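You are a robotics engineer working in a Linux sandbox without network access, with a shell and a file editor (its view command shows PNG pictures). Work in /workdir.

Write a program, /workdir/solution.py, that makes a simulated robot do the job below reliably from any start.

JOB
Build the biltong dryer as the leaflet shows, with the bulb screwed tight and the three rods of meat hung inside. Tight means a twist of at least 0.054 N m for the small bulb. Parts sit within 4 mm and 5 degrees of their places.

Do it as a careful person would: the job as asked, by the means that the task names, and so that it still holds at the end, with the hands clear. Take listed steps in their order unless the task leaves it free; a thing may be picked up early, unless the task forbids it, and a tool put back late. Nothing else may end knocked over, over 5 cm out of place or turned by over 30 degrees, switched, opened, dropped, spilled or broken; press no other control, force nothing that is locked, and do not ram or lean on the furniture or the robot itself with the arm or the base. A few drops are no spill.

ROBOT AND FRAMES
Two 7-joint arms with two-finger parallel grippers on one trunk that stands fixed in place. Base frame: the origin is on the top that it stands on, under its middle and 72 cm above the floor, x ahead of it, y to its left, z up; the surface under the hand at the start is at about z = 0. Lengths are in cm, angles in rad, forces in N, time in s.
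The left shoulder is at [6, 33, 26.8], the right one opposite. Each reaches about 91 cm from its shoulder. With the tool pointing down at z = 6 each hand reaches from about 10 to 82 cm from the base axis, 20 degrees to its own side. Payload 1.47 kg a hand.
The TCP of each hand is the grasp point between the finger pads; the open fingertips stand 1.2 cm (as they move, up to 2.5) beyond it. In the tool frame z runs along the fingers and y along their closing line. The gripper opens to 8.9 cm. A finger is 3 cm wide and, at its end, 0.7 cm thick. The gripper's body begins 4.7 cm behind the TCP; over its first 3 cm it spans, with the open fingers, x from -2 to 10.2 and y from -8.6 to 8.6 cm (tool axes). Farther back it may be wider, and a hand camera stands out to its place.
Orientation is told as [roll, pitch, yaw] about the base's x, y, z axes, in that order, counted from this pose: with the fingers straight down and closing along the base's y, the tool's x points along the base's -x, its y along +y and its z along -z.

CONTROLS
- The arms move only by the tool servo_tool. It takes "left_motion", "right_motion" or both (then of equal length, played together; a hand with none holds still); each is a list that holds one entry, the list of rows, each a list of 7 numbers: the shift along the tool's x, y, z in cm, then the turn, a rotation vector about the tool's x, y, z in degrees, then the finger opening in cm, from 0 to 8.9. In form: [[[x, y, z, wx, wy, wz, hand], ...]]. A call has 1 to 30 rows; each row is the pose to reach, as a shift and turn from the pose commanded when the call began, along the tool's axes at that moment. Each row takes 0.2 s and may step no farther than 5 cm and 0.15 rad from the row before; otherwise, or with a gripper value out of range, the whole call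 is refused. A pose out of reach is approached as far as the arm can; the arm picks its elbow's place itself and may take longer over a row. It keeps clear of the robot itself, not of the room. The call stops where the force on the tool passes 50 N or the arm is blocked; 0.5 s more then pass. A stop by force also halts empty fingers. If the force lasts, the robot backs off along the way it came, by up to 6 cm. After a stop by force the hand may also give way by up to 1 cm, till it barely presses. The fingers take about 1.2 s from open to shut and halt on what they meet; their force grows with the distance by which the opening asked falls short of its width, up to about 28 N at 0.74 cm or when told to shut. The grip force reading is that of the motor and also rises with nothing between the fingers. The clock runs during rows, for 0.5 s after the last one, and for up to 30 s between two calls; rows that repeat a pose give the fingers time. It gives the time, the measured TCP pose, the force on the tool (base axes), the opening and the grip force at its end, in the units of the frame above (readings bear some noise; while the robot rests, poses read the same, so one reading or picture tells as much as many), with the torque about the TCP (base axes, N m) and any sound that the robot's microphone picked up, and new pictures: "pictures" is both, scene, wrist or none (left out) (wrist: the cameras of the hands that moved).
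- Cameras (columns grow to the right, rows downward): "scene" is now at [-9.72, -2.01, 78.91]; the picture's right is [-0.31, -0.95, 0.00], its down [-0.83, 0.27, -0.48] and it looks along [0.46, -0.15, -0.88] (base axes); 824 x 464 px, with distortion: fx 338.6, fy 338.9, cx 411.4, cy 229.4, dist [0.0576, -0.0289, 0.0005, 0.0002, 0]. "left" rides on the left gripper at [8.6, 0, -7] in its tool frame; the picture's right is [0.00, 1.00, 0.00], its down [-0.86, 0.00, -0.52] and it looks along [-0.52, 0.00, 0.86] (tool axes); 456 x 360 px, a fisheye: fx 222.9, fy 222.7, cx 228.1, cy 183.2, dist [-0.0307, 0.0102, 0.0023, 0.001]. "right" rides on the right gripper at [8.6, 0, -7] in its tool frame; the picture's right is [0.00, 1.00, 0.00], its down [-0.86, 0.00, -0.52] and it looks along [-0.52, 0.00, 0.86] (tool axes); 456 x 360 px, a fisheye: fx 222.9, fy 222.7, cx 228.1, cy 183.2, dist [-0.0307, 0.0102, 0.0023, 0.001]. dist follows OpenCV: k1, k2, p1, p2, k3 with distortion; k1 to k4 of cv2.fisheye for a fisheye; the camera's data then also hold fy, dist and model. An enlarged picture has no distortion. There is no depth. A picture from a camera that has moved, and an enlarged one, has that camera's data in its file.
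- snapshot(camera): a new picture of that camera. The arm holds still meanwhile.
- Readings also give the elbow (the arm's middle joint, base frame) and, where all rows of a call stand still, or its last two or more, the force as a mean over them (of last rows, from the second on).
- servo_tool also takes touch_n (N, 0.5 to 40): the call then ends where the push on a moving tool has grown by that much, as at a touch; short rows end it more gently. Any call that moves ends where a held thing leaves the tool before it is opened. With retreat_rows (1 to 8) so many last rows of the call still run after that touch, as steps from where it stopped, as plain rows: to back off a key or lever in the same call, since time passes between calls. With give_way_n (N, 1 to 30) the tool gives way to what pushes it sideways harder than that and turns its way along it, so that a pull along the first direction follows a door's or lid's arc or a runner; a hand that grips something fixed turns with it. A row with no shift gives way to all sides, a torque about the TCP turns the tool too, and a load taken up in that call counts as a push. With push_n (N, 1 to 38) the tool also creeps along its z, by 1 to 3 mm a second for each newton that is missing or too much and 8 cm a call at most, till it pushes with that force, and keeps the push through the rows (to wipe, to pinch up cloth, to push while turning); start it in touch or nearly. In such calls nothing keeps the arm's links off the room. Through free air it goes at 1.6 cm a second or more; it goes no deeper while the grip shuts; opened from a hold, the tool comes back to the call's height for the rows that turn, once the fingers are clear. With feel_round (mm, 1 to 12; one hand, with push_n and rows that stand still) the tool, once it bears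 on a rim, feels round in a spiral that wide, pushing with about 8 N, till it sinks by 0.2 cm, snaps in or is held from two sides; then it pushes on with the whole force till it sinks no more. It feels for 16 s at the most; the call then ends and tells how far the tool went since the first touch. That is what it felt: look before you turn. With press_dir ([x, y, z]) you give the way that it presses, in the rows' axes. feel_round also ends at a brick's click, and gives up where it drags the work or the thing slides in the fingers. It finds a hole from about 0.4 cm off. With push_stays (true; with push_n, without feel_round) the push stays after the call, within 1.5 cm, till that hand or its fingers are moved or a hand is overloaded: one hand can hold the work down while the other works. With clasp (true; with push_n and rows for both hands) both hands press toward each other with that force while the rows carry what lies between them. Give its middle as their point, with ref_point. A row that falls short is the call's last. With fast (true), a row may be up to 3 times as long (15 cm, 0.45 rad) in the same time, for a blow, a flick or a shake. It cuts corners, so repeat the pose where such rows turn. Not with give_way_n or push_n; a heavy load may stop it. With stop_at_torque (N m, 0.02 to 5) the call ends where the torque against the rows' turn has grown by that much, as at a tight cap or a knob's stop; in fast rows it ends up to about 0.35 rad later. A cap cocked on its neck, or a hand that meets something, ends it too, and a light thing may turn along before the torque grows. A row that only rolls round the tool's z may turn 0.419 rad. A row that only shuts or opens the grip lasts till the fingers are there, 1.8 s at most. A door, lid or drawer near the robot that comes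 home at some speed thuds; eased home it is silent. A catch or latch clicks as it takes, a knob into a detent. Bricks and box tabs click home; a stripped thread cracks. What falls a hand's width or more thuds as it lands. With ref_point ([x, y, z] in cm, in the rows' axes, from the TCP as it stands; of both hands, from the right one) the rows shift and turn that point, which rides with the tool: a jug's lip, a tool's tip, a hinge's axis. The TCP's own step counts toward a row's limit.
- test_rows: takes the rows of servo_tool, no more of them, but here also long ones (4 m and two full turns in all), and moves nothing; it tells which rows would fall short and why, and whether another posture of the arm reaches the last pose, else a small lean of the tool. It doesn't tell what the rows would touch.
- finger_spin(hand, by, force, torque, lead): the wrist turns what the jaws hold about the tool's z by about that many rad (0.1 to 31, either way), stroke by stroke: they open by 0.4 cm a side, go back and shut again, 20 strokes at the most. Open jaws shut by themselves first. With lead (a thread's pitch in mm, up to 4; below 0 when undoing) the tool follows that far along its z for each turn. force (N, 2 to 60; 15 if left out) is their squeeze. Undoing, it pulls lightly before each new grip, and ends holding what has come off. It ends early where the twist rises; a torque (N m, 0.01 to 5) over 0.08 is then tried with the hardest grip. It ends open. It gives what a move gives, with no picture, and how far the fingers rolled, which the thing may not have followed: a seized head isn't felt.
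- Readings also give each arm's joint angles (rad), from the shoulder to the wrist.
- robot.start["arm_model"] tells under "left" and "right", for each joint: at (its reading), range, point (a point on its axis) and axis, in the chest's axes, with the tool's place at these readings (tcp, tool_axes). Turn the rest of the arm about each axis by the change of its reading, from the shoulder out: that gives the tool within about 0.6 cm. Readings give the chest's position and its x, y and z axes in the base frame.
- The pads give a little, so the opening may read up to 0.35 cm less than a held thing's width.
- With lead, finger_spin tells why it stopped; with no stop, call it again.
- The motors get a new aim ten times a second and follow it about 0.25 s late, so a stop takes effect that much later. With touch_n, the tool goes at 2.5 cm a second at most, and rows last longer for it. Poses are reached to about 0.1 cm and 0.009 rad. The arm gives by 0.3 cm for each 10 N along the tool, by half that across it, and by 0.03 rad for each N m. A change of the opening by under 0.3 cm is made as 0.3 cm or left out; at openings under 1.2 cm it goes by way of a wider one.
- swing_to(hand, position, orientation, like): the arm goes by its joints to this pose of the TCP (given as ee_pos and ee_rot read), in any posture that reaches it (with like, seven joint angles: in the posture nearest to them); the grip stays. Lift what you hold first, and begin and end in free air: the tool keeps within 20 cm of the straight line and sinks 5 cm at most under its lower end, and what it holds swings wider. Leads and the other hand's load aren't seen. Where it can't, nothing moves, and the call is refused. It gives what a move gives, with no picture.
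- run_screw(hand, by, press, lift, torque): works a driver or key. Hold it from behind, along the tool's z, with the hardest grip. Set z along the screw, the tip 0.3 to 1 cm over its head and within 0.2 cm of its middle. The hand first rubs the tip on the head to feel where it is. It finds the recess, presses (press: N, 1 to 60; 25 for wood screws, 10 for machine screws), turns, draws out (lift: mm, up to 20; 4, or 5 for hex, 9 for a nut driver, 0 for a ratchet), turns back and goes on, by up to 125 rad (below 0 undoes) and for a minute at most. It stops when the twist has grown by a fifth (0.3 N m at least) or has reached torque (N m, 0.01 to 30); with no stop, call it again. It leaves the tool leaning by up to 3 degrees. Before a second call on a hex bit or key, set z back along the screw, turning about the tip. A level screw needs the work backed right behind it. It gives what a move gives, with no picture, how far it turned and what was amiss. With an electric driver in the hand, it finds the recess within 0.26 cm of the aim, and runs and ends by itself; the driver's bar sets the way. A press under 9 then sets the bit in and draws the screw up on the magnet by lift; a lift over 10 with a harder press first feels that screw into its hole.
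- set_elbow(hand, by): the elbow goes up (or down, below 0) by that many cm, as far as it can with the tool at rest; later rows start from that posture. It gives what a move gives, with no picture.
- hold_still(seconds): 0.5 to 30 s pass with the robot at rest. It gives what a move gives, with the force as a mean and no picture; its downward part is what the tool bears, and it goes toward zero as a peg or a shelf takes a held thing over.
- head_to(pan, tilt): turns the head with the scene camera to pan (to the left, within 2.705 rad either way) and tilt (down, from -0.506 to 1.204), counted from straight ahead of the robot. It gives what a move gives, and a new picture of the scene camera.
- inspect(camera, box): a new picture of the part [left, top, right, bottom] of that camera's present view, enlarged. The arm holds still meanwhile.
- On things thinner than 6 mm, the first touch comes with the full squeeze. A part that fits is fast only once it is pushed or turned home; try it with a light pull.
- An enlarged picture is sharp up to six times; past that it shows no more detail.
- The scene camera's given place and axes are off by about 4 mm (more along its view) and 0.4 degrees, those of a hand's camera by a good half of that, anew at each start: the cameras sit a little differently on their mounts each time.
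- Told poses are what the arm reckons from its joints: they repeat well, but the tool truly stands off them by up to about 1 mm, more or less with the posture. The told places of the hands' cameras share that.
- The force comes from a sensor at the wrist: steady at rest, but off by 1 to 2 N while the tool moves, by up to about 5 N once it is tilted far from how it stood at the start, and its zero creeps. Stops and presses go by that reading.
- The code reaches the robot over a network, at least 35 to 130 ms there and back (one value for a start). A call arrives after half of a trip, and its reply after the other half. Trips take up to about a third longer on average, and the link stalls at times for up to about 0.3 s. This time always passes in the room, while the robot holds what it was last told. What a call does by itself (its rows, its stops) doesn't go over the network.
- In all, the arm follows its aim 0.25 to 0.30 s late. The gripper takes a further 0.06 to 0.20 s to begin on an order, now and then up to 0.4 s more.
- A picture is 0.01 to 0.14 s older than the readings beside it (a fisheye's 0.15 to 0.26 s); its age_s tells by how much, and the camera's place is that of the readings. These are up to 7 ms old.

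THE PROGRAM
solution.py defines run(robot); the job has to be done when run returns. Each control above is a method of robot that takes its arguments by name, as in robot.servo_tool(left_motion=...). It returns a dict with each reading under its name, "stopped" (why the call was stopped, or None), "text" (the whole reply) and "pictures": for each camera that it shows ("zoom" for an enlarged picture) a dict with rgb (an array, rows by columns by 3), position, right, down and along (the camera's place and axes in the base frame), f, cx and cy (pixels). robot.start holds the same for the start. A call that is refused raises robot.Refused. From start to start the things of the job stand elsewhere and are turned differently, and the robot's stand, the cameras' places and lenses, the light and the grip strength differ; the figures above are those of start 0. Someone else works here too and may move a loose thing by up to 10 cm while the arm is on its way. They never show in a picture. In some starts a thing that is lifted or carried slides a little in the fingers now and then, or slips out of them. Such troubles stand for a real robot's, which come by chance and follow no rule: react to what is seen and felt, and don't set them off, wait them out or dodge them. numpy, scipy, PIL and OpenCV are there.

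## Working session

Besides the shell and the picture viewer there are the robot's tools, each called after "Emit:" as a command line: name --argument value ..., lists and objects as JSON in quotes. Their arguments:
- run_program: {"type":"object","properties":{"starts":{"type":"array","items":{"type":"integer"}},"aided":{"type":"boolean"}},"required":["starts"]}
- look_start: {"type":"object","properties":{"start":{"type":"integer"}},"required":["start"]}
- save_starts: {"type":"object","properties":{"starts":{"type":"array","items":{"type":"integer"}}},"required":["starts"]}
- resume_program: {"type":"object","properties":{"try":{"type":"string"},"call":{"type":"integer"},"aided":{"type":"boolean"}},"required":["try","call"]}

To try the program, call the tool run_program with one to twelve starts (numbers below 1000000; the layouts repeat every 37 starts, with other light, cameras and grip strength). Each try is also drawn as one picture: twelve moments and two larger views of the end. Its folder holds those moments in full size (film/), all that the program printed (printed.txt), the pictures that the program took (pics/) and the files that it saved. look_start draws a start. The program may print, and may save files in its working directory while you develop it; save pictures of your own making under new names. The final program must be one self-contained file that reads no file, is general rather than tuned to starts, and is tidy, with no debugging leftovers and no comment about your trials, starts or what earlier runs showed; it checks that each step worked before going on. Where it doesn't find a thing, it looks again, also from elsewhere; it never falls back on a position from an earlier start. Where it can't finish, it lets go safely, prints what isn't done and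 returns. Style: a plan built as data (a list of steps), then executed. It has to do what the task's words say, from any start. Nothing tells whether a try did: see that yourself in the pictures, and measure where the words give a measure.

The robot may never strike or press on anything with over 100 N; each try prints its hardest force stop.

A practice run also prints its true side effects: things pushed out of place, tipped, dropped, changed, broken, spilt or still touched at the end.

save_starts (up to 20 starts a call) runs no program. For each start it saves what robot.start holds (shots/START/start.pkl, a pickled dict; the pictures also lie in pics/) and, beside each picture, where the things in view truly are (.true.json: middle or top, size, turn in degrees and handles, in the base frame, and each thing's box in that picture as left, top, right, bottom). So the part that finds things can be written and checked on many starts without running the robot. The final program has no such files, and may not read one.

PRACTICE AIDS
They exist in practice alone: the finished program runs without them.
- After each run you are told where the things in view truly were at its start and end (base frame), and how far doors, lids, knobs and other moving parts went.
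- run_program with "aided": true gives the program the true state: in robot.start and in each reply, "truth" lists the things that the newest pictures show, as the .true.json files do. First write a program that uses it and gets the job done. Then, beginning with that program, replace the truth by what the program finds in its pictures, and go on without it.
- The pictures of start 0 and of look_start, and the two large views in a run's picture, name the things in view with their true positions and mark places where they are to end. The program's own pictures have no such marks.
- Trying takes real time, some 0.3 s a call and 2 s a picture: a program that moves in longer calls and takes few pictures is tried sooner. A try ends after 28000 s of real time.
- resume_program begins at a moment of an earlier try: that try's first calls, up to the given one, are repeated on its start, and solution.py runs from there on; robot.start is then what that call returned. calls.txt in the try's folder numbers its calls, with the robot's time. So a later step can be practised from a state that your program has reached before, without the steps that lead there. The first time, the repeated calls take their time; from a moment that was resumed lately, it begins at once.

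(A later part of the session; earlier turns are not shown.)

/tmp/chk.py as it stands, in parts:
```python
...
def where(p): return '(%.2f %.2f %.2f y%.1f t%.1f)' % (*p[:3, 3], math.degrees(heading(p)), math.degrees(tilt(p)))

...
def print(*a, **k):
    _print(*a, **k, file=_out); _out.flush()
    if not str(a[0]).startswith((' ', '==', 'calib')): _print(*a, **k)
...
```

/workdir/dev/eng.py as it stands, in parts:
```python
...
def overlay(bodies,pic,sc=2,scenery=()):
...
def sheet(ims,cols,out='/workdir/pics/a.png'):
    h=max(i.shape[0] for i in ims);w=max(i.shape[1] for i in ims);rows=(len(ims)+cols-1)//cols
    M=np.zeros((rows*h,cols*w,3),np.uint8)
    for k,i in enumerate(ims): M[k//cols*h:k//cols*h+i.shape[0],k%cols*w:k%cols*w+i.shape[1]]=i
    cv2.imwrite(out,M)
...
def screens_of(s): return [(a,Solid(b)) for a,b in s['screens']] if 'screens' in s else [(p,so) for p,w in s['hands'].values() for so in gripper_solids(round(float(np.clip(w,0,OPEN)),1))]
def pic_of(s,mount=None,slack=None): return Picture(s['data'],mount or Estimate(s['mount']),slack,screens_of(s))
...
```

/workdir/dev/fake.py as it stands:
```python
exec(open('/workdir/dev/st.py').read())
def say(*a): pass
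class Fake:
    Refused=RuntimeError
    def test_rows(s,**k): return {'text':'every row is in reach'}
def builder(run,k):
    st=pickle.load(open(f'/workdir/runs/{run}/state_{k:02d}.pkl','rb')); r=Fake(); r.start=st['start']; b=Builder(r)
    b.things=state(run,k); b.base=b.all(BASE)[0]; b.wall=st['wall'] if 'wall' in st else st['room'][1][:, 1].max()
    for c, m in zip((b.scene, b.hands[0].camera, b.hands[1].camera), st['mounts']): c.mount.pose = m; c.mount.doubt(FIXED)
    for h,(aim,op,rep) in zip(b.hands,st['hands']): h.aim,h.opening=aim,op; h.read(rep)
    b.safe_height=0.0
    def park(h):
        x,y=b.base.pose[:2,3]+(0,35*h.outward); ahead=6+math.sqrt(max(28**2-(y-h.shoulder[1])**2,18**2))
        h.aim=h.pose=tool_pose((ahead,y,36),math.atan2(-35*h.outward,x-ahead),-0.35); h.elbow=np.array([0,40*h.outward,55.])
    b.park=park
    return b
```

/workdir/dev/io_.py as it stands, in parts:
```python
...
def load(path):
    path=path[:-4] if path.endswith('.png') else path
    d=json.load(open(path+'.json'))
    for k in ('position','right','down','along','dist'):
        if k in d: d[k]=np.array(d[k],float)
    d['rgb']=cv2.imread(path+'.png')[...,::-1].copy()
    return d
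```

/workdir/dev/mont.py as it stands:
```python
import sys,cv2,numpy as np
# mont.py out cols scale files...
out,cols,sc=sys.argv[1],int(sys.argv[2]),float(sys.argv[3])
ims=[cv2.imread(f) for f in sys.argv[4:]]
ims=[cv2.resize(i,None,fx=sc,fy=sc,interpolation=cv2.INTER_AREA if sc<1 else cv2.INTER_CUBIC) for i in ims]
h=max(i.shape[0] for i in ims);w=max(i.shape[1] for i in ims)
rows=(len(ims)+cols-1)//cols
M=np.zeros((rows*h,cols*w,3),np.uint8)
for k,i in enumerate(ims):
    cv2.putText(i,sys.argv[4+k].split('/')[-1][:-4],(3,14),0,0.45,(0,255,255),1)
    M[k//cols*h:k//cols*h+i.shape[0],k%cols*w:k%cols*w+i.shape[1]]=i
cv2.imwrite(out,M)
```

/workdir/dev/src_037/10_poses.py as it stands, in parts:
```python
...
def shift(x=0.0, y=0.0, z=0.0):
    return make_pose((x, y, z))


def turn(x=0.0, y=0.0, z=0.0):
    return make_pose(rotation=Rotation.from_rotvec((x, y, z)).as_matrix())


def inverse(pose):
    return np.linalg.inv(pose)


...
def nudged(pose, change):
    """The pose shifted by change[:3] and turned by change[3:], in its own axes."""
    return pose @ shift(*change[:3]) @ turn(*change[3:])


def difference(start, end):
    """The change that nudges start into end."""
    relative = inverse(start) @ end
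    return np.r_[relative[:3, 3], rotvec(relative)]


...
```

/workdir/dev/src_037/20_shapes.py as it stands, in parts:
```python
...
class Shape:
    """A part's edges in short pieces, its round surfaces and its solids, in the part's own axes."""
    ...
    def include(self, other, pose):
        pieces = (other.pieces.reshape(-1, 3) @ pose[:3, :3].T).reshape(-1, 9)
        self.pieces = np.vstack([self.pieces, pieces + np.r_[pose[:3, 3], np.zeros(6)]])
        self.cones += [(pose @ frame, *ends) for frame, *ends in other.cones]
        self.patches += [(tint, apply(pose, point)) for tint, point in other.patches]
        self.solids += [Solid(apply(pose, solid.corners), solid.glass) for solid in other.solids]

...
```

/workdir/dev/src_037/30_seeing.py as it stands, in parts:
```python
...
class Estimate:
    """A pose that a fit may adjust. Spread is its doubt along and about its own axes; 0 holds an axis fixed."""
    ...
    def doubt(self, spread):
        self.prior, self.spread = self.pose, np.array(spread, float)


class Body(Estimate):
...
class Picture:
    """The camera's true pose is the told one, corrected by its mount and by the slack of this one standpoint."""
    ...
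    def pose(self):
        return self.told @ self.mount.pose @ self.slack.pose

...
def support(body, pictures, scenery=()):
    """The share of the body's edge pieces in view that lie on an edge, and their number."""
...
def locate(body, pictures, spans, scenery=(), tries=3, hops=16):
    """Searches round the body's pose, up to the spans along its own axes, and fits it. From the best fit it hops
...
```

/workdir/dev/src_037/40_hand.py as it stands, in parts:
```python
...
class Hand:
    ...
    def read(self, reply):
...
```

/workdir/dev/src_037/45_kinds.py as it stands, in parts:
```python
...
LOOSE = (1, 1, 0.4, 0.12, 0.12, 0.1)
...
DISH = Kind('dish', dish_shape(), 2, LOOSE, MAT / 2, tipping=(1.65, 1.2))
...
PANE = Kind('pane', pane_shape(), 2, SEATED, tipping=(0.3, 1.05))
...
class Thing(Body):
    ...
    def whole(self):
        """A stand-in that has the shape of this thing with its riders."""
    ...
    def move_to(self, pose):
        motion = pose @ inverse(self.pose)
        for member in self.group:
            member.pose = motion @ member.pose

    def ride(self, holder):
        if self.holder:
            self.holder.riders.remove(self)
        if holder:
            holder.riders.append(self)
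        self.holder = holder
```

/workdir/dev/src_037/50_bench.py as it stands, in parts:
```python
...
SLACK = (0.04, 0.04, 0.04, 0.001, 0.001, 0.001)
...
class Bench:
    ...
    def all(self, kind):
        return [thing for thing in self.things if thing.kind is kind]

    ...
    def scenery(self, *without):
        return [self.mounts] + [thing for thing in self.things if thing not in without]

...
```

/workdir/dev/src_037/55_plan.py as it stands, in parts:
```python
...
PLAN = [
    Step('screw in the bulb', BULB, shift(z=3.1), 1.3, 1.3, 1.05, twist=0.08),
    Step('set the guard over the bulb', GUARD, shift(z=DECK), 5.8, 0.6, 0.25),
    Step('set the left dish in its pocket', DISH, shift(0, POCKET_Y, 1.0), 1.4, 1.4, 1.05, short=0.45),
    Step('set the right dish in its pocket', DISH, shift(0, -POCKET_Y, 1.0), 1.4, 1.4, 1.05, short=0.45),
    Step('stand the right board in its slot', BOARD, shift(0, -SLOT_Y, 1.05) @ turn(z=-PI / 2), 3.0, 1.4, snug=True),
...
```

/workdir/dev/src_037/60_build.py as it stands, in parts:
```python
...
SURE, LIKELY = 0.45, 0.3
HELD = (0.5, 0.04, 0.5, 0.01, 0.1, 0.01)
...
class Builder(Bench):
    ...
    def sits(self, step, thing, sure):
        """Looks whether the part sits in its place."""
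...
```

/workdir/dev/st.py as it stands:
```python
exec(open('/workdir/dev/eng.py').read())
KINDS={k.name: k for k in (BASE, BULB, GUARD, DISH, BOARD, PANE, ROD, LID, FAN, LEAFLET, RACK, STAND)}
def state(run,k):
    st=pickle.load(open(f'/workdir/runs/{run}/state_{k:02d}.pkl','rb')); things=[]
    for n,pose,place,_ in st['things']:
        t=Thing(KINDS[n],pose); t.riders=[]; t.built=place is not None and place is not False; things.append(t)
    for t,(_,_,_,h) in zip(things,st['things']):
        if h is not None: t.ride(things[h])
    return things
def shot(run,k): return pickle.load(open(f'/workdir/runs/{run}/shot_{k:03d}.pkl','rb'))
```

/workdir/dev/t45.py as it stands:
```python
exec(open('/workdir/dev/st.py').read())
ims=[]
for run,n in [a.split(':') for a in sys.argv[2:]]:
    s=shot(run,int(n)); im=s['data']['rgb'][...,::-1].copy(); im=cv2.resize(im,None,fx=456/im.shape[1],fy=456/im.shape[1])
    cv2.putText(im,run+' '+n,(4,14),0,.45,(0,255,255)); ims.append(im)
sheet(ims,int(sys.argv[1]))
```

```bash
cd /workdir; sed -n '/== step 6/,$p' runs/038_start68/log.txt | cut -c1-220; echo; sed -n '/== step 3/,/== step 4/p' runs/038_start60/log.txt | cut -c1-220
```

```text
== step 6 slide the far pane down its grooves calls 220 cpu 93 [0.288, -0.36]
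  take left (39.56 22.91 13.74 y89.9 t0.2) put (36.67 -13.39 15.47 y90.2 t0.0)
   examine rack 0.72 (38.53 22.89 -0.03 y-0.1 t0.2) -> (38.54 22.90 -0.02 y-0.0 t0.2) 83
   examine pane 0.70 (39.54 22.90 0.67 y-0.0 t0.2) -> (39.49 22.92 0.63 y-0.1 t0.5) 82
   examine pane 0.83 (39.49 22.92 0.63 y-0.1 t0.5) -> (39.64 22.94 0.63 y0.2 t0.4) 85
   near 0.94
   gripped 450.5 [39.55, 22.87, 13.68] F [-0.3, 0.3, -0.2] T [-0.03, 0.03, -0.03] w 0.77   
   examine pane 0.72 (39.64 22.94 0.63 y0.2 t0.4) -> (39.66 22.95 0.66 y0.1 t0.4) 86
   base 0.80 (31.15 -13.51 -0.01 y0.1 t0.1)
   sight (31.15 -13.54 0.00 y0.1 t0.1) held 0.77 [-0.128 -0.001  0.703 -0.005  0.012 -0.003] ['0.90', '0.68', '0.80'] 87
   lowered to -0.05 (0, 0)
   base 0.87 (31.13 -13.50 0.01 y0.0 t0.2)
   examine pane 0.84 0.83 (36.64 -13.50 2.39 y0.0 t0.2) -> (36.59 -13.61 2.36 y-0.1 t0.5) 92
   placed [-0.048 -0.114 -0.037  0.002  0.006 -0.002]
== step 7 slide the near pane down its grooves calls 246 cpu 104 [0.108, -0.36]
  take left (43.78 22.93 13.74 y90.0 t0.2) put (25.68 -13.52 15.50 y90.0 t0.2)
   examine rack 0.75 (38.54 22.90 -0.02 y-0.0 t0.2) -> (38.51 22.83 -0.01 y0.1 t0.2) 94
   examine pane 0.75 (43.71 22.83 0.67 y0.1 t0.2) -> (43.67 22.85 0.68 y-0.0 t0.3) 93
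   examine pane 0.83 (43.67 22.85 0.68 y-0.0 t0.3) -> (43.63 22.88 0.66 y-0.0 t0.4) 96
   near 0.95
   gripped 494.4 [43.67, 22.92, 13.72] F [0.3, 0.2, -0.1] T [0.08, 0.03, -0.01] w 0.77   
   examine pane 0.78 (43.63 22.88 0.66 y-0.0 t0.4) -> (43.62 22.89 0.66 y0.0 t0.4) 97
   base 0.78 (31.13 -13.57 0.03 y0.0 t0.2)
   sight (31.14 -13.57 0.04 y0.0 t0.2) held 0.74 [-0.035  0.015  0.021 -0.003  0.002 -0.001] ['0.95', '0.57', '0.82'] 98
   stop 517.4 [25.73, -13.67, 15.42] F [0.2, -0.2, -0.2] T [-0.2, 0.04, -0.01] w 0.77 the force on the tool changed by as much  
   lowered to -0.13 (0, 0)
   base 0.80 (31.10 -13.43 -0.04 y0.1 t0.3)
   examine pane 0.75 0.74 (25.61 -13.45 2.38 y0.1 t0.3) -> (25.60 -13.64 2.34 y0.1 t0.6) 103
   placed [-0.005 -0.192 -0.036 -0.005  0.006  0.   ]
== end calls 272

== step 3 set the right dish in its pocket calls 146 cpu 69 [0.476, -0.305]
  take left (17.87 40.78 4.13 y-174.1 t28.6) put (30.71 -12.78 4.90 y-3.1 t30.0)
   examine dish 0.49 0.52 0.52 (18.23 38.11 0.24 y5.9 t1.2) -> (18.11 38.02 0.32 y1.8 t4.7) 50
   examine dish 0.78 (18.11 38.02 0.32 y1.8 t4.7) -> (18.10 38.03 0.32 y1.5 t4.7) 52
   near 0.83
   gripped 365.9 [17.68, 40.78, 4.23] F [0.1, -1.8, 1.2] T [0.12, 0.16, -0.13] w 0.32   
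   examine dish 0.75 (18.10 38.03 0.32 y1.5 t4.7) -> (18.15 38.27 0.38 y1.7 t4.7) 53
   base 0.78 (31.17 -3.39 0.01 y-3.1 t0.2)
   sight (31.18 -3.39 0.01 y-3.1 t0.3) held 0.53 [ 0.337  0.002 -2.261 -0.005  0.026  0.004] ['0.61', '0.33', '0.00'] 54
   stop 379.9 [31.23, -12.78, 6.67] F [-1.0, 2.0, 0.3] T [-0.2, -0.14, -0.13] w 0.29 the force on the tool changed by as much  
   stop 381.1 [31.19, -12.8, 6.62] F [-1.1, 2.0, 0.4] T [-0.22, -0.18, -0.15] w 0.32 the force on the tool changed by as much  
   lowered to 3.48 (0, 0)
   base 0.78 (31.18 -3.29 -0.03 y-3.1 t0.2)
   sight (31.18 -3.29 -0.04 y-3.1 t0.2) held 0.59 [ 0.937 -0.009 -0.554 -0.004  0.036 -0.001] ['0.72', '0.48', '0.00'] 57
   stop 386.0 [31.42, -12.79, 7.09] F [-2.3, 2.4, 0.5] T [-0.24, -0.08, -0.1] w 0.29 the force on the tool changed by as much  
   stop 387.2 [31.4, -12.82, 7.09] F [-3.3, 1.7, -0.1] T [-0.27, -0.06, -0.05] w 0.32 the force on the tool changed by as much  
   lowered to 3.99 (0, 0)
   base 0.78 (31.22 -3.31 -0.04 y-3.0 t0.2)
   sight (31.22 -3.30 -0.04 y-3.0 t0.2) held 0.65 [ 0.391 -0.01  -0.935  0.    -0.007 -0.002] ['0.81', '0.42', '0.00'] 60
   stop 391.9 [31.73, -12.83, 7.89] F [-1.6, 1.7, 0.6] T [-0.21, -0.14, -0.14] w 0.29 the force on the tool changed by as much  
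   stop 393.1 [31.7, -12.88, 7.75] F [-2.1, 2.5, 1.1] T [-0.18, -0.07, -0.08] w 0.32 the force on the tool changed by as much  
   lowered to 5.23 (0, 0.15)
   base 0.81 (31.24 -3.35 -0.04 y-3.0 t0.3)
   sight (31.24 -3.35 -0.04 y-3.0 t0.3) held 0.62 [-0.203 -0.001  0.223 -0.002  0.026 -0.   ] ['0.82', '0.48', '0.00'] 63
   stop 397.9 [32.23, -12.86, 7.89] F [-1.1, 2.0, 0.3] T [-0.23, -0.09, -0.16] w 0.29 the force on the tool changed by as much  
   stop 399.0 [32.21, -12.9, 7.82] F [-1.3, 1.9, 1.3] T [-0.17, -0.14, -0.15] w 0.32 the force on the tool changed by as much  
   lowered to 5.21 (0, -0.15)
   base 0.79 (31.22 -3.34 -0.04 y-3.0 t0.3)
   sight (31.22 -3.33 -0.04 y-3.0 t0.3) held 0.69 [ 0.139 -0.011  0.126 -0.001  0.012  0.   ] ['0.84', '0.58', '0.00'] 66
   stop 403.6 [32.54, -12.87, 7.88] F [-1.0, 2.1, -0.3] T [-0.27, -0.11, -0.18] w 0.29 the force on the tool changed by as much  
   stop 404.9 [32.67, -12.97, 7.73] F [-1.2, 1.9, 1.1] T [-0.21, -0.18, -0.19] w 0.32 the force on the tool changed by as much  
   lowered to 4.92 (0.1, 0)
   base 0.82 (31.21 -3.32 -0.05 y-3.0 t0.3)
   sight (31.22 -3.32 -0.05 y-3.0 t0.3) held 0.66 [ 0.428  0.002 -0.166  0.003 -0.016 -0.001] ['0.79', '0.65', '0.00'] 69
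   stop 410.0 [33.09, -13.02, 7.75] F [-0.9, 1.6, 0.9] T [-0.22, -0.2, -0.21] w 0.32 the force on the tool changed by as much  
   stop 411.2 [33.04, -12.97, 7.64] F [-1.9, 1.7, 1.7] T [-0.11, -0.17, -0.13] w 0.32 the force on the tool changed by as much  
   lowered to 4.66 (-0.1, 0)
   base 0.82 (31.26 -3.33 -0.01 y-3.0 t0.3)
   sight (31.26 -3.33 -0.01 y-3.0 t0.3) held 0.63 [ 0.044  0.002 -0.073 -0.002 -0.004  0.006] ['0.85', '0.48', '0.00'] 72
   stop 416.1 [33.58, -12.89, 7.72] F [-0.6, 1.8, 1.1] T [-0.18, -0.18, -0.19] w 0.32 the force on the tool changed by as much  
   stop 417.4 [33.51, -12.94, 7.62] F [-1.1, 1.9, 1.9] T [-0.15, -0.21, -0.17] w 0.32 the force on the tool changed by as much  
   lowered to 4.63 (0.12, 0.15)
   base 0.85 (31.24 -3.31 -0.03 y-3.0 t0.2)
   sight (31.24 -3.31 -0.03 y-3.0 t0.2) held 0.70 [ 0.036  0.006 -0.057 -0.003 -0.001  0.004] ['0.86', '0.68', '0.00'] 75
   stop 422.3 [33.77, -12.99, 7.74] F [-0.9, 1.7, 0.5] T [-0.18, -0.2, -0.17] w 0.32 the force on the tool changed by as much  
   stop 423.5 [33.7, -12.95, 7.66] F [-0.9, 1.8, 1.2] T [-0.17, -0.22, -0.19] w 0.32 the force on the tool changed by as much  
   lowered to 4.76 (-0.12, -0.15)
   base 0.83 (31.22 -3.36 -0.02 y-3.0 t0.2)
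   sight (31.22 -3.36 -0.02 y-3.0 t0.2) held 0.67 [ 0.04   0.001 -0.05   0.002 -0.003 -0.002] ['0.86', '0.43', '0.00'] 78
   stop 428.7 [33.94, -13.01, 7.67] F [-1.0, 2.1, 0.5] T [-0.21, -0.18, -0.18] w 0.32 the force on the tool changed by as much  
   stop 429.9 [33.91, -13.03, 7.61] F [-1.5, 2.0, 1.4] T [-0.16, -0.19, -0.15] w 0.32 the force on the tool changed by as much  
   lowered to 4.69 (0.12, -0.15)
   base 0.84 (31.21 -3.34 -0.03 y-3.0 t0.2)
   sight (31.21 -3.33 -0.03 y-3.0 t0.2) held 0.62 [ 0.034 -0.006 -0.009 -0.004  0.001  0.   ] ['0.78', '0.25', '0.00'] 81
   stop 434.9 [34.06, -12.95, 7.62] F [-0.8, 2.3, 0.6] T [-0.2, -0.14, -0.18] w 0.32 the force on the tool changed by as much  
   stop 436.2 [34.0, -13.0, 7.55] F [-1.0, 2.6, 2.4] T [-0.14, -0.21, -0.17] w 0.32 the force on the tool changed by as much  
   lowered to 4.65 (-0.12, 0.15)
   base 0.84 (31.23 -3.32 -0.03 y-3.0 t0.2)
   sight (31.23 -3.32 -0.02 y-3.0 t0.2) held 0.64 [-0.002  0.004 -0.013 -0.002 -0.001  0.005] ['0.83', '0.35', '0.00'] 84
   stop 441.2 [34.22, -12.96, 7.63] F [-0.8, 2.2, 0.1] T [-0.24, -0.15, -0.19] w 0.29 the force on the tool changed by as much  
   stop 442.4 [34.21, -12.91, 7.59] F [-0.8, 2.1, 0.5] T [-0.2, -0.21, -0.18] w 0.32 the force on the tool changed by as much  
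   lowered to 4.69 (0, 0.3)
   base 0.84 (31.19 -3.32 -0.02 y-3.0 t0.2)
   sight (31.19 -3.32 -0.02 y-3.0 t0.2) held 0.62 [-0.001  0.004 -0.055  0.007  0.005 -0.004] ['0.85', '0.45', '0.00'] 87
   stop 447.2 [34.29, -12.99, 7.49] F [-0.9, 2.1, 0.2] T [-0.21, -0.18, -0.17] w 0.32 the force on the tool changed by as much  
   stop 448.5 [34.25, -13.05, 7.4] F [-1.3, 1.6, 1.2] T [-0.17, -0.17, -0.16] w 0.32 the force on the tool changed by as much  
   lowered to 4.53 (0, -0.3)
   base 0.84 (31.21 -3.30 -0.05 y-3.0 t0.2)
   sight (31.21 -3.29 -0.05 y-3.0 t0.2) held 0.63 [ 0.016 -0.014 -0.061 -0.002 -0.001 -0.001] ['0.87', '0.35', '0.00'] 90
   stop 453.5 [34.45, -13.09, 7.33] F [-1.0, 1.9, 0.9] T [-0.17, -0.16, -0.17] w 0.32 the force on the tool changed by as much  
   stop 454.7 [34.49, -13.0, 7.28] F [-0.7, 2.2, 1.5] T [-0.15, -0.22, -0.18] w 0.32 the force on the tool changed by as much  
   lowered to 4.51 (0.22, 0)
   base 0.84 (31.24 -3.35 -0.02 y-3.0 t0.2)
   sight (31.24 -3.35 -0.01 y-3.0 t0.3) held 0.63 [-0.009 -0.003 -0.025 -0.002 -0.003 -0.   ] ['0.84', '0.35', '0.00'] 93
   stop 459.8 [34.54, -13.03, 7.3] F [-0.4, 2.1, 0.9] T [-0.17, -0.2, -0.2] w 0.32 the force on the tool changed by as much  
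   stop 461.0 [34.44, -13.04, 7.25] F [-1.2, 2.0, 1.7] T [-0.12, -0.23, -0.15] w 0.32 the force on the tool changed by as much  
   lowered to 4.43 (-0.22, 0)
   base 0.84 (31.22 -3.36 -0.02 y-3.0 t0.3)
   sight (31.23 -3.35 -0.02 y-3.0 t0.3) held 0.67 [ 0.103 -0.009  0.053 -0.004  0.028 -0.001] ['0.84', '0.40', '0.00'] 96
set the right dish in its pocket: the dish does not go in
   travel stop 474.3 [15.42, 41.91, 11.43] F [2.2, -0.4, 0.5] T [0.2, 0.18, -0.09] w 0.32 the force on the tool passed its limit a  
   travel not possible left (13.93 40.60 4.87 y-178.4 t30.6)
   stop 475.5 [15.56, 41.92, 10.92] F [3.7, -0.9, -1.7] T [0.31, 0.11, -0.03] w 0.29 the force on the tool changed by as much  
  take left (19.39 36.54 13.16 y-178.4 t23.8) put (30.72 -12.82 4.90 y177.0 t29.6)
   examine dish 0.27 0.27 0.57 (19.75 39.38 9.38 y1.1 t6.4) -> (17.50 39.76 -0.00 y8.9 t0.2) 99
   examine dish 0.76 (17.50 39.76 -0.00 y8.9 t0.2) -> (17.46 39.77 -0.06 y9.1 t0.5) 101
   near 0.79
   gripped 495.7 [17.91, 37.16, 3.97] F [-0.4, -3.2, 4.0] T [0.46, 0.01, -0.16] w 0.32   
   examine dish 0.78 (17.46 39.77 -0.06 y9.1 t0.5) -> (17.47 39.75 0.01 y8.7 t0.7) 102
   elbow left [21.69 18.58 47.6 ] 0.304 None
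   base 0.81 (31.22 -3.25 -0.00 y-3.0 t0.2)
   sight (31.21 -3.27 -0.00 y-3.0 t0.2) held 0.67 [ 0.062 -0.045  0.135 -0.004  0.006  0.001] ['0.59', '0.69', '0.79'] 103
   stop 511.8 [30.68, -12.81, 5.33] F [0.7, -1.5, -0.1] T [0.23, 0.16, -0.12] w 0.29 the force on the tool changed by as much  
   lowered to 0.28 (0, 0)
   base 0.83 (31.22 -3.20 0.03 y-3.0 t0.1)
   examine dish 0.88 0.88 (30.87 -9.99 1.03 y-3.0 t0.1) -> (30.82 -10.09 1.02 y-3.3 t0.2) 108
   placed [-0.045 -0.102 -0.011  0.004  0.003 -0.006]
== step 4 stand the right board in its slot calls 280 cpu 122 [0.304, -0.305]
```

```bash
cd /workdir && python3 dev/t45.py 3 038_start60:{53,54,55,56,57,58,59,60,62} && python3 -c "
from PIL import Image; print(Image.open('pics/a.png').size)"; cat src/40_hand.py
```

```text
(1368, 1368)


# ---------------------------------------------------------------- cameras and arms

INNERMOST, INNERMOST_VIEW = 22.0, 26.0
LOWEST_WRIST = 16.0
WOUND = 1.0
ELBOW_ROOM, ELBOW_DRIFT = 14.0, 0.7


class Camera:
    def __init__(self, robot, name, doubt):
        self.robot, self.name = robot, name
        self.mount = Estimate(np.eye(4), doubt)
        self.lens = Picture(robot.start['pictures'][name], self.mount)
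        self.told = self.lens.told

    def box_round(self, points):
        """The box of the present view that holds the points."""
        rows, columns = self.lens.rgb.shape[:2]
        size = np.array([columns, rows])
        pixels = np.clip(self.lens.pixels(apply(inverse(self.told @ self.mount.pose), points)), 0, size)
        half = np.maximum(np.ptp(pixels, axis=0) / 2, size / 12)
        middle = np.clip((pixels.min(axis=0) + pixels.max(axis=0)) / 2, half, size - half)
        return [int(value) for value in (*(middle - half), *(middle + half))]

    def point(self, pan, tilt_down):
        """Turns the head that carries this camera."""
        self.told = Picture(self.robot.head_to(pan=pan, tilt=tilt_down)['pictures'][self.name], self.mount).told

    def take(self, points=None, screens=()):
        """A picture of the whole view, or one enlarged round the points."""
        if points is None:
            data = self.robot.snapshot(camera=self.name)['pictures'][self.name]
        else:
            data = self.robot.inspect(camera=self.name, box=self.box_round(points))['pictures']['zoom']
        return Picture(data, self.mount, None, screens)


class Hand:
    """One arm with its gripper. Its aim is the pose last commanded, its pose the one measured."""

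    def __init__(self, robot, side):
        self.robot, self.side = robot, side
        self.outward = 1 if side == 'left' else -1
        self.shoulder = np.array([6.0, 33.0 * self.outward])
        self.camera = Camera(robot, side, (0.25, 0.25, 0.5, 0.005, 0.005, 0.005))
        self.camera_place = inverse(self.told_pose(robot.start)) @ self.camera.told
        self.opening = OPEN
        self.read(robot.start)
        self.aim = self.pose

    def told_pose(self, reply):
        rotation = Rotation.from_euler('xyz', reply[self.side + '_ee_rot']).as_matrix()
        return make_pose(reply[self.side + '_ee_pos'], rotation) @ DOWN

    def read(self, reply):
        self.reply = reply
        self.pose = self.told_pose(reply)
        self.camera.told = self.pose @ self.camera_place
        self.width = reply[self.side + '_grip_width']
        self.joints = reply[self.side + '_joint angles']
        self.elbow = np.array(reply[self.side + '_elbow'])
        self.fell_short = any('out of reach' in key for key in reply)
        self.blocked = 'blocked' in (reply.get('stopped') or '')
        if any('leant' in key for key in reply): print('LEANT', [key for key in reply if 'leant' in key], self.elbow, self.joints)  #DBG

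    def placed(self):
        return [(self.pose, solid) for solid in gripper_solids(round(float(np.clip(self.width, 0, OPEN)), 1))]

    def arm(self):
        """The hand, the forearm and the upper arm as solids."""
        ball = np.array(circle(6, 0, 8) + circle(4, 4.5, 8) + circle(4, -4.5, 8))
        ends = (apply(self.pose, (0, 0, -28)), (*self.shoulder, 27))
        links = [Solid(np.vstack([ball + self.elbow, ball + end])) for end in ends]
        return self.placed() + [(np.eye(4), link) for link in links]

    def motion(self, poses):
        rows, last = [], np.zeros(3)
        for pose in poses:
            change = difference(self.aim, pose)
            either_way = (change[3:], change[3:] - 2 * PI * unit(change[3:]))
            last = min(either_way, key=lambda vector: np.linalg.norm(vector - last))
            rows.append([*map(float, change[:3]), *map(float, np.degrees(last)), float(self.opening)])
        return {self.side + '_motion': [rows]}

    def follow(self, poses, **options):
        """Moves through the poses; returns whether nothing stopped the hand."""
        poses = [row for start, end in zip([self.aim, *poses], poses) for row in straight(start, end, 4.8)]
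        for first in range(0, len(poses), 30):
            batch = poses[first:first + 30]
            self.read(self.robot.servo_tool(**self.motion(batch), **options))
            error = difference(batch[-1], self.pose)
            stopped = self.reply['stopped'] or self.fell_short
            strayed = np.linalg.norm(error[:3]) > 0.15 or np.linalg.norm(error[3:]) > 0.01
            self.aim = self.pose if stopped or strayed else nudged(batch[-1], 0.3 * error)
            if stopped:
                return False
        return True

    def retrace(self, poses):
        """Goes back to the first of the poses from wherever among them the hand is."""
        nearest = np.argmin([separation(self.aim, pose, 10) for pose in poses])
        return self.line(poses[max(nearest - 1, 0)]) and self.follow(poses[:nearest][::-1])

    def line(self, goal, step=3.0, **options):
        return self.follow(straight(self.aim, goal, step), **options)

    def grip(self, opening):
        self.opening = opening
        self.follow([self.aim])

    @property
    def wound(self):
        """Whether the upper arm has turned so far about itself that the shoulder may come to its end."""
        return abs(self.joints[2]) > WOUND

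    def raise_elbow(self, allowed=0.4):
        """Keeps the arm from winding up, as long as that can be done with the tool at rest."""
        if allowed < abs(self.joints[2]) < PI / 2:
            self.read(self.robot.set_elbow(hand=self.side, by=30))
            print('   elbow', self.side, self.elbow, self.joints[2], self.reply['stopped'])  #DBG

    def cruise(self, poses, wall):
        """Follows poses through free air. The elbow drifts sideways as the wrist rolls, so near the wall, which lies
        at that y, it is raised again every few rows."""
        while poses:
            count = int(np.clip((self.elbow[1] - wall - 4) / ELBOW_DRIFT, 5, 30))
            if not self.follow(poses[:count]):
                return False
            poses = poses[count:]
            if self.elbow[1] - wall < ELBOW_ROOM: print('   near wall %.1f' % (self.elbow[1] - wall), self.joints[2], count)  #DBG
            if self.elbow[1] - wall < ELBOW_ROOM:
                self.raise_elbow(0.1)
        self.raise_elbow()
        return True

    def swing(self, goal):
        """Goes by the joints into the arm's plain posture at the goal, straying on the way. Returns whether it went."""
        bearing, _, _, roll, _, _ = self.polar(goal)
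        plain = [-self.outward * bearing, -0.6, 0.0, 2.2, 0.0, 1.5, self.outward * (roll - PI)]
        angles = Rotation.from_matrix((goal @ inverse(DOWN))[:3, :3]).as_euler('xyz')
        print('   swing', self.side, self.joints)  #DBG
        try:
            self.read(self.robot.swing_to(hand=self.side, position=goal[:3, 3].tolist(), orientation=angles.tolist(),
                                          like=list(map(float, plain))))
        except self.robot.Refused:
            print('   swung not')  #DBG
            return False
        self.aim = self.pose
        print('   swung', self.joints, self.reply['stopped'])  #DBG
        return not self.reply['stopped']

    def polar(self, pose):
        """Bearing and radius from the shoulder, height, the wrist's roll and the two leans."""
        x, y = pose[:2, 3] - self.shoulder
        bearing, yaw = math.atan2(y, x), heading(pose @ inverse(DOWN))
        leans = rotvec(pose @ inverse(DOWN) @ turn(z=-yaw))[:2]
        return np.array([bearing, math.hypot(x, y), pose[2, 3], (yaw - bearing) % (2 * PI), *leans])

    def strain(self, pose):
        """How awkward a pose is for the wrist and the shoulder; infinite where it is hopeless."""
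        roll, wrist = self.polar(pose)[3], apply(pose, (0, 0, -25))
        radius = np.linalg.norm(wrist[:2] - self.shoulder)
        if min(roll, 2 * PI - roll) < 0.3 or not 19 < radius < 76 or wrist[2] < LOWEST_WRIST:
            return math.inf
        return 1.5 * max(0.0, abs(roll - PI) - 2.1) + 0.15 * max(0.0, 26 - radius, radius - 68)

    def viewpoint(self, target, bearing, elevation, reach):
        """The pose that puts the camera on that bearing and elevation from the target, clear of the fingers, but so far
        from the shoulder that the elbow does not stick out behind."""
        eye = np.add(target, reach * np.array([math.cos(bearing) * math.cos(elevation),
                                               math.sin(bearing) * math.cos(elevation), math.sin(elevation)]))
        pose = shift(*eye) @ tool_pose((0, 0, 0), bearing + PI, elevation - 1.25) @ shift(-8.6, 0, 7)
        outwards = pose[:2, 3] - self.shoulder
        return shift(*unit(outwards) * max(0.0, INNERMOST_VIEW - np.linalg.norm(outwards))) @ pose

    def sweep(self, start, goal, bulge=0.0):
        """Poses round the shoulder from start to goal, bulging outwards by so much, that never roll the wrist
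        through its stop."""
        first, last = self.polar(start), self.polar(goal)
        close_by = np.linalg.norm(start[:2, 3] - self.aim[:2, 3]) < 12
        if close_by and np.allclose(start[:3, :3], self.aim[:3, :3], atol=0.05):
            roll = PI + self.outward * self.joints[6]
            first[3] = roll + wrap(first[3] - roll)
        span = last - first
        length = math.hypot(span[0] * (max(first[1], last[1]) + max(bulge, 0)), abs(span[1]) + PI * abs(bulge), span[2])
        count = max(1, math.ceil(max(length / 4.0, math.hypot(span[0] + span[3], span[4], span[5]) / 0.13)))
        poses = []
        for share in np.arange(1, count + 1) / count:
            bearing, radius, z, roll, lean_x, lean_y = first + share * span
            radius = max(radius + bulge * math.sin(PI * share), min(radius, INNERMOST))
            place = self.shoulder + radius * np.array([math.cos(bearing), math.sin(bearing)])
            poses.append(shift(*place, z) @ turn(lean_x, lean_y) @ turn(z=bearing + roll) @ DOWN)
        return poses

    def way(self, start, goal, height, lead, bulge):
        """Straight up to the height, lead cm towards the goal, on round the shoulder, and straight down."""
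        above_start, above_goal = (shift(z=max(0.0, height - pose[2, 3])) @ pose for pose in (start, goal))
        ahead = shift(*lead * unit(above_goal[:2, 3] - above_start[:2, 3])) @ above_start
        across = [above_start] + straight(above_start, ahead, 2.0) + self.sweep(ahead, above_goal, bulge)
        return straight(start, above_start, 4.0), across, [above_goal] + straight(above_goal, goal, 4.0)

    def reaches(self, poses):
        picks = np.unique(np.linspace(0, len(poses) - 1, 30).round().astype(int))
        reply = self.robot.test_rows(**self.motion([poses[k] for k in picks]))
        if 'every row is in reach' not in reply['text']: print('   no reach:', str([v for k, v in reply.items() if 'short' in k])[:150])  #DBG
        return 'every row is in reach' in reply['text']
```

View /workdir/pics/a.png

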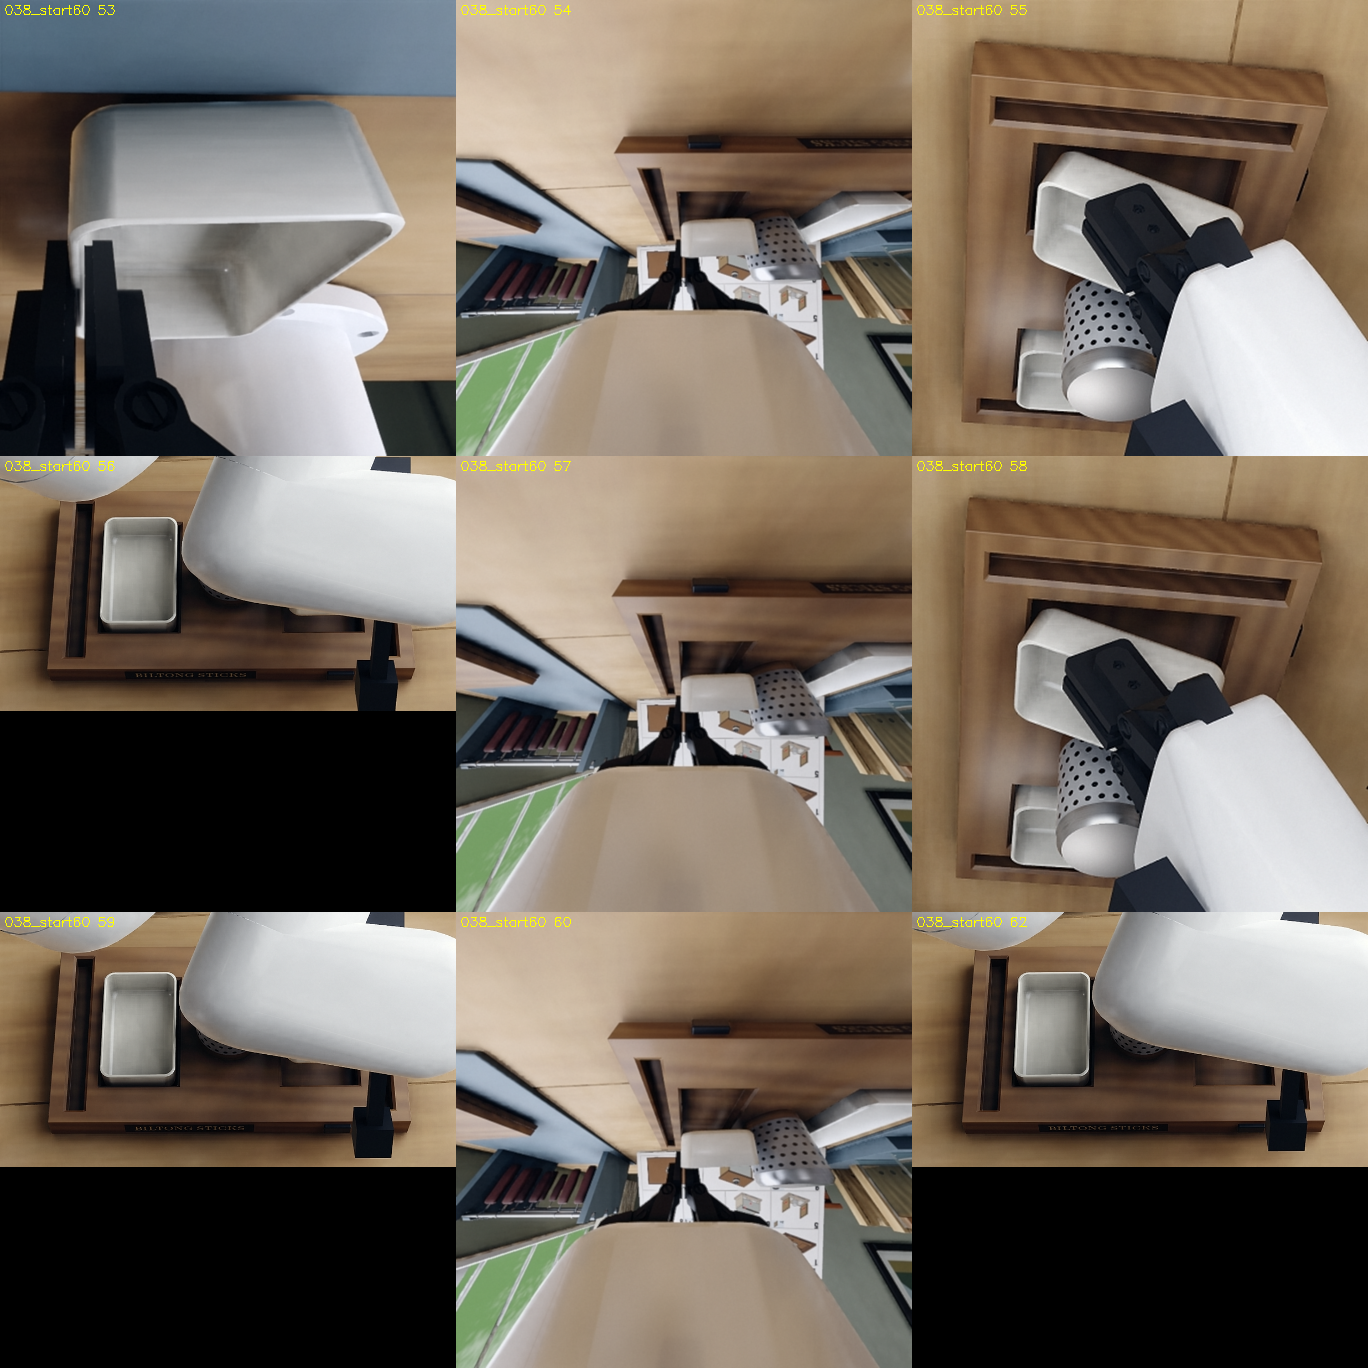

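```bash
cd /workdir && cat > dev/t50.py <<'EOF'
exec(open('/workdir/dev/fake.py').read())
import time
run='038_start60'
b=builder(run,3)
thing=[t for t in b.all(DISH) if not t.built][0]; print(where(thing.pose))
s53=shot(run,53); H=s53['hands']['left'][0]
thing.pose=shift(18.10,38.03,0.32)@turn(z=math.radians(1.5)); 
p=pic_of(s53); b.examine=None
seen=thing.whole(); seen.doubt(LOOSE); print(locate(seen,[p],(.5,.5,0,0,0,0),b.scenery(thing)),where(seen.pose))
grip=inverse(seen.pose)@H
ims=[]
for k in (54,):
    S=[shot(run,k+i) for i in range(3)]; pose=S[0]['hands']['left'][0]
    for roll in (0,-.3,.3,-.6,.6):
        P=[pic_of(s,slack=Estimate(np.eye(4),SLACK)) for s in S]
        b.base.move_to(shift(31.17,-3.39,0.01)@turn(z=math.radians(-3.1)))
        held=Body(Shape(),pose@shift(z=1.5)@turn(y=roll)@shift(z=-1.5),HELD); held.shape.include(thing.shape,inverse(grip))
        t0=time.time()
        share=locate(held,P,(1.0,0,1.6,0,0.2,0),b.scenery(thing),3,4)
        print(roll,'%.2f'%share,difference(pose,held.pose),[ '%.2f/%d'%support(held,[p],b.scenery(thing)) for p in P],'%.1fs'%(time.time()-t0))
        ims+=[cv2.resize(overlay([held],p,1,b.scenery(thing))[100:356,100:356],None,fx=1.3,fy=1.3) for p in P[:2]]
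sheet(ims,4)
EOF
python3 dev/t50.py
```

```text
(18.23 38.11 0.24 y5.9 t1.2)
0.7191011235955057 (17.98 38.17 0.31 y1.7 t4.5)
0 0.40 [ 0.505 -0.016  1.     0.002 -0.09  -0.002] ['0.36/76', '0.47/60', '0.00/0'] 0.5s
-0.3 0.40 [ 0.75  -0.007 -1.416 -0.001 -0.484 -0.004] ['0.34/73', '0.48/58', '0.00/0'] 0.5s
0.3 0.68 [-0.496 -0.003  0.652  0.008  0.387 -0.006] ['0.41/17', '0.98/46', '0.00/0'] 0.4s
-0.6 0.43 [ 1.051  0.004 -1.661 -0.005 -0.622 -0.002] ['0.36/72', '0.59/59', '0.00/0'] 0.5s
0.6 0.68 [-0.48   0.001  0.696  0.006  0.389 -0.007] ['0.38/16', '0.96/46', '0.00/0'] 0.4s
```

View /workdir/pics/a.png

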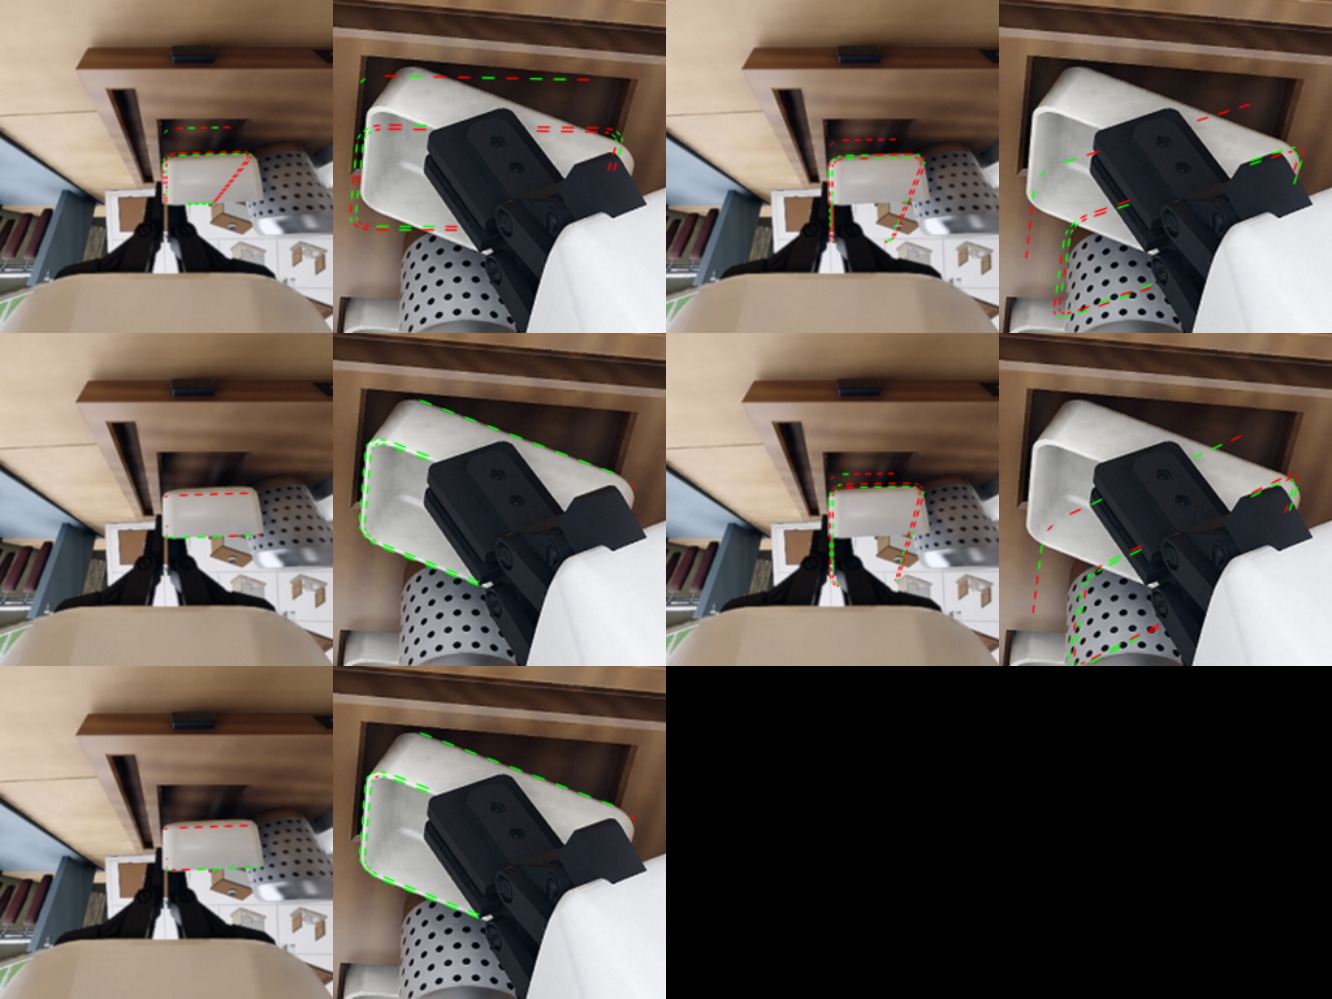

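```bash
cd /workdir && cat dev/io_.py; cat > dev/t51.py <<'EOF'
exec(open('/workdir/dev/fake.py').read())
run='038_start68'
for nums,scr in (((309,310,311),103),((317,318,319),None)):
  for trial in range(3):
    b=builder(run,8)
    pane=min(b.all(PANE),key=lambda t:t.pose[0,3]); pane.ride(None); pane.built=False
    rng=np.random.default_rng(trial)
    b.base.move_to(nudged(b.base.pose,rng.normal(size=6)*(.04,.04,.02,.001,.001,.001)))
    P=[]
    for i,n in enumerate(nums):
        d=load(f'/workdir/runs/037_start68/pics/{n}_zoom.png')
        cam=(b.hands[0].camera,b.hands[1].camera,b.scene)[i]
        P.append(Picture(d,cam.mount,Estimate(np.eye(4),SLACK),screens_of(shot(run,scr+i)) if scr else ()))
        P[-1].number=n
    b.watch=lambda *t:P
    print(b.sits(PLAN[7],pane,LIKELY))
  ims=[overlay([pane],p,1,b.scenery(pane)) for p in P]
  sheet(ims,3,'/workdir/pics/a%d.png'%nums[0])
EOF
python3 dev/t51.py; grep -h "sight" runs/022*/log.txt runs/038_start68/log.txt | sed 's/.*held \([0-9.]*\).*/\1/' | sort -n | awk '{a[NR]=$1} END{print NR,a[1],a[2],a[3],a[int(NR*.05)],a[int(NR*.1)],a[int(NR*.25)],a[int(NR*.5)]}'
```

```text
import json,cv2,numpy as np,sys
sys.path.insert(0,'/workdir/dev')
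def load(path):
    path=path[:-4] if path.endswith('.png') else path
    d=json.load(open(path+'.json'))
    for k in ('position','right','down','along','dist'):
        if k in d: d[k]=np.array(d[k],float)
    d['rgb']=cv2.imread(path+'.png')[...,::-1].copy()
    return d
187 0.38 0.49 0.55 0.58 0.62 0.67 0.74Traceback (most recent call last):
  File "/workdir/dev/t51.py", line 13, in <module>
    P.append(Picture(d,cam.mount,Estimate(np.eye(4),SLACK),screens_of(shot(run,scr+i)) if scr else ()))
                                                                      ~~~~^^^^^^^^^^^
  File "<string>", line 10, in shot
FileNotFoundError: [Errno 2] No such file or directory: '/workdir/runs/038_start68/shot_104.pkl'
```

```bash
cd /workdir && sed -i 's/(309,310,311),103)/(309,310,311),101)/' dev/t51.py && python3 dev/t51.py; python3 dev/mont.py pics/a.png 1 0.62 pics/a309.png pics/a317.png
```

```text
   base 0.73 (31.12 -13.48 -0.02 y0.0 t0.2)
   examine pane 0.76 0.76 (25.63 -13.48 2.40 y0.0 t0.2) -> (25.64 -13.53 2.33 y0.1 t0.6) 311
   placed [ 0.011 -0.046 -0.075 -0.004  0.006  0.   ]
True
   base 0.73 (31.12 -13.48 -0.02 y0.0 t0.3)
   examine pane 0.76 0.76 (25.63 -13.49 2.40 y0.0 t0.3) -> (25.64 -13.53 2.33 y0.1 t0.6) 311
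   placed [ 0.016 -0.042 -0.074 -0.004  0.006  0.   ]
True
   base 0.73 (31.11 -13.49 -0.03 y0.0 t0.3)
   examine pane 0.76 0.76 (25.62 -13.49 2.40 y0.0 t0.3) -> (25.64 -13.53 2.33 y0.1 t0.6) 311
   placed [ 0.02  -0.038 -0.07  -0.003  0.006  0.   ]
True
   base 0.76 (31.11 -13.45 -0.04 y0.0 t0.2)
   examine pane 0.76 0.76 (25.62 -13.45 2.38 y0.0 t0.2) -> (25.60 -13.53 2.32 y0.1 t0.6) 319
   placed [-0.014 -0.08  -0.065 -0.002  0.007  0.001]
True
   base 0.76 (31.10 -13.46 -0.04 y0.1 t0.2)
   examine pane 0.76 0.76 (25.61 -13.46 2.38 y0.1 t0.2) -> (25.60 -13.53 2.32 y0.1 t0.6) 319
   placed [-0.009 -0.072 -0.064 -0.002  0.007  0.001]
True
   base 0.76 (31.10 -13.46 -0.04 y0.1 t0.2)
   examine pane 0.76 0.78 (25.61 -13.47 2.38 y0.1 t0.2) -> (25.91 -13.58 2.33 y0.1 t0.7) 319
   placed [ 0.301 -0.111 -0.048 -0.004 -0.016  0.001]
True
```

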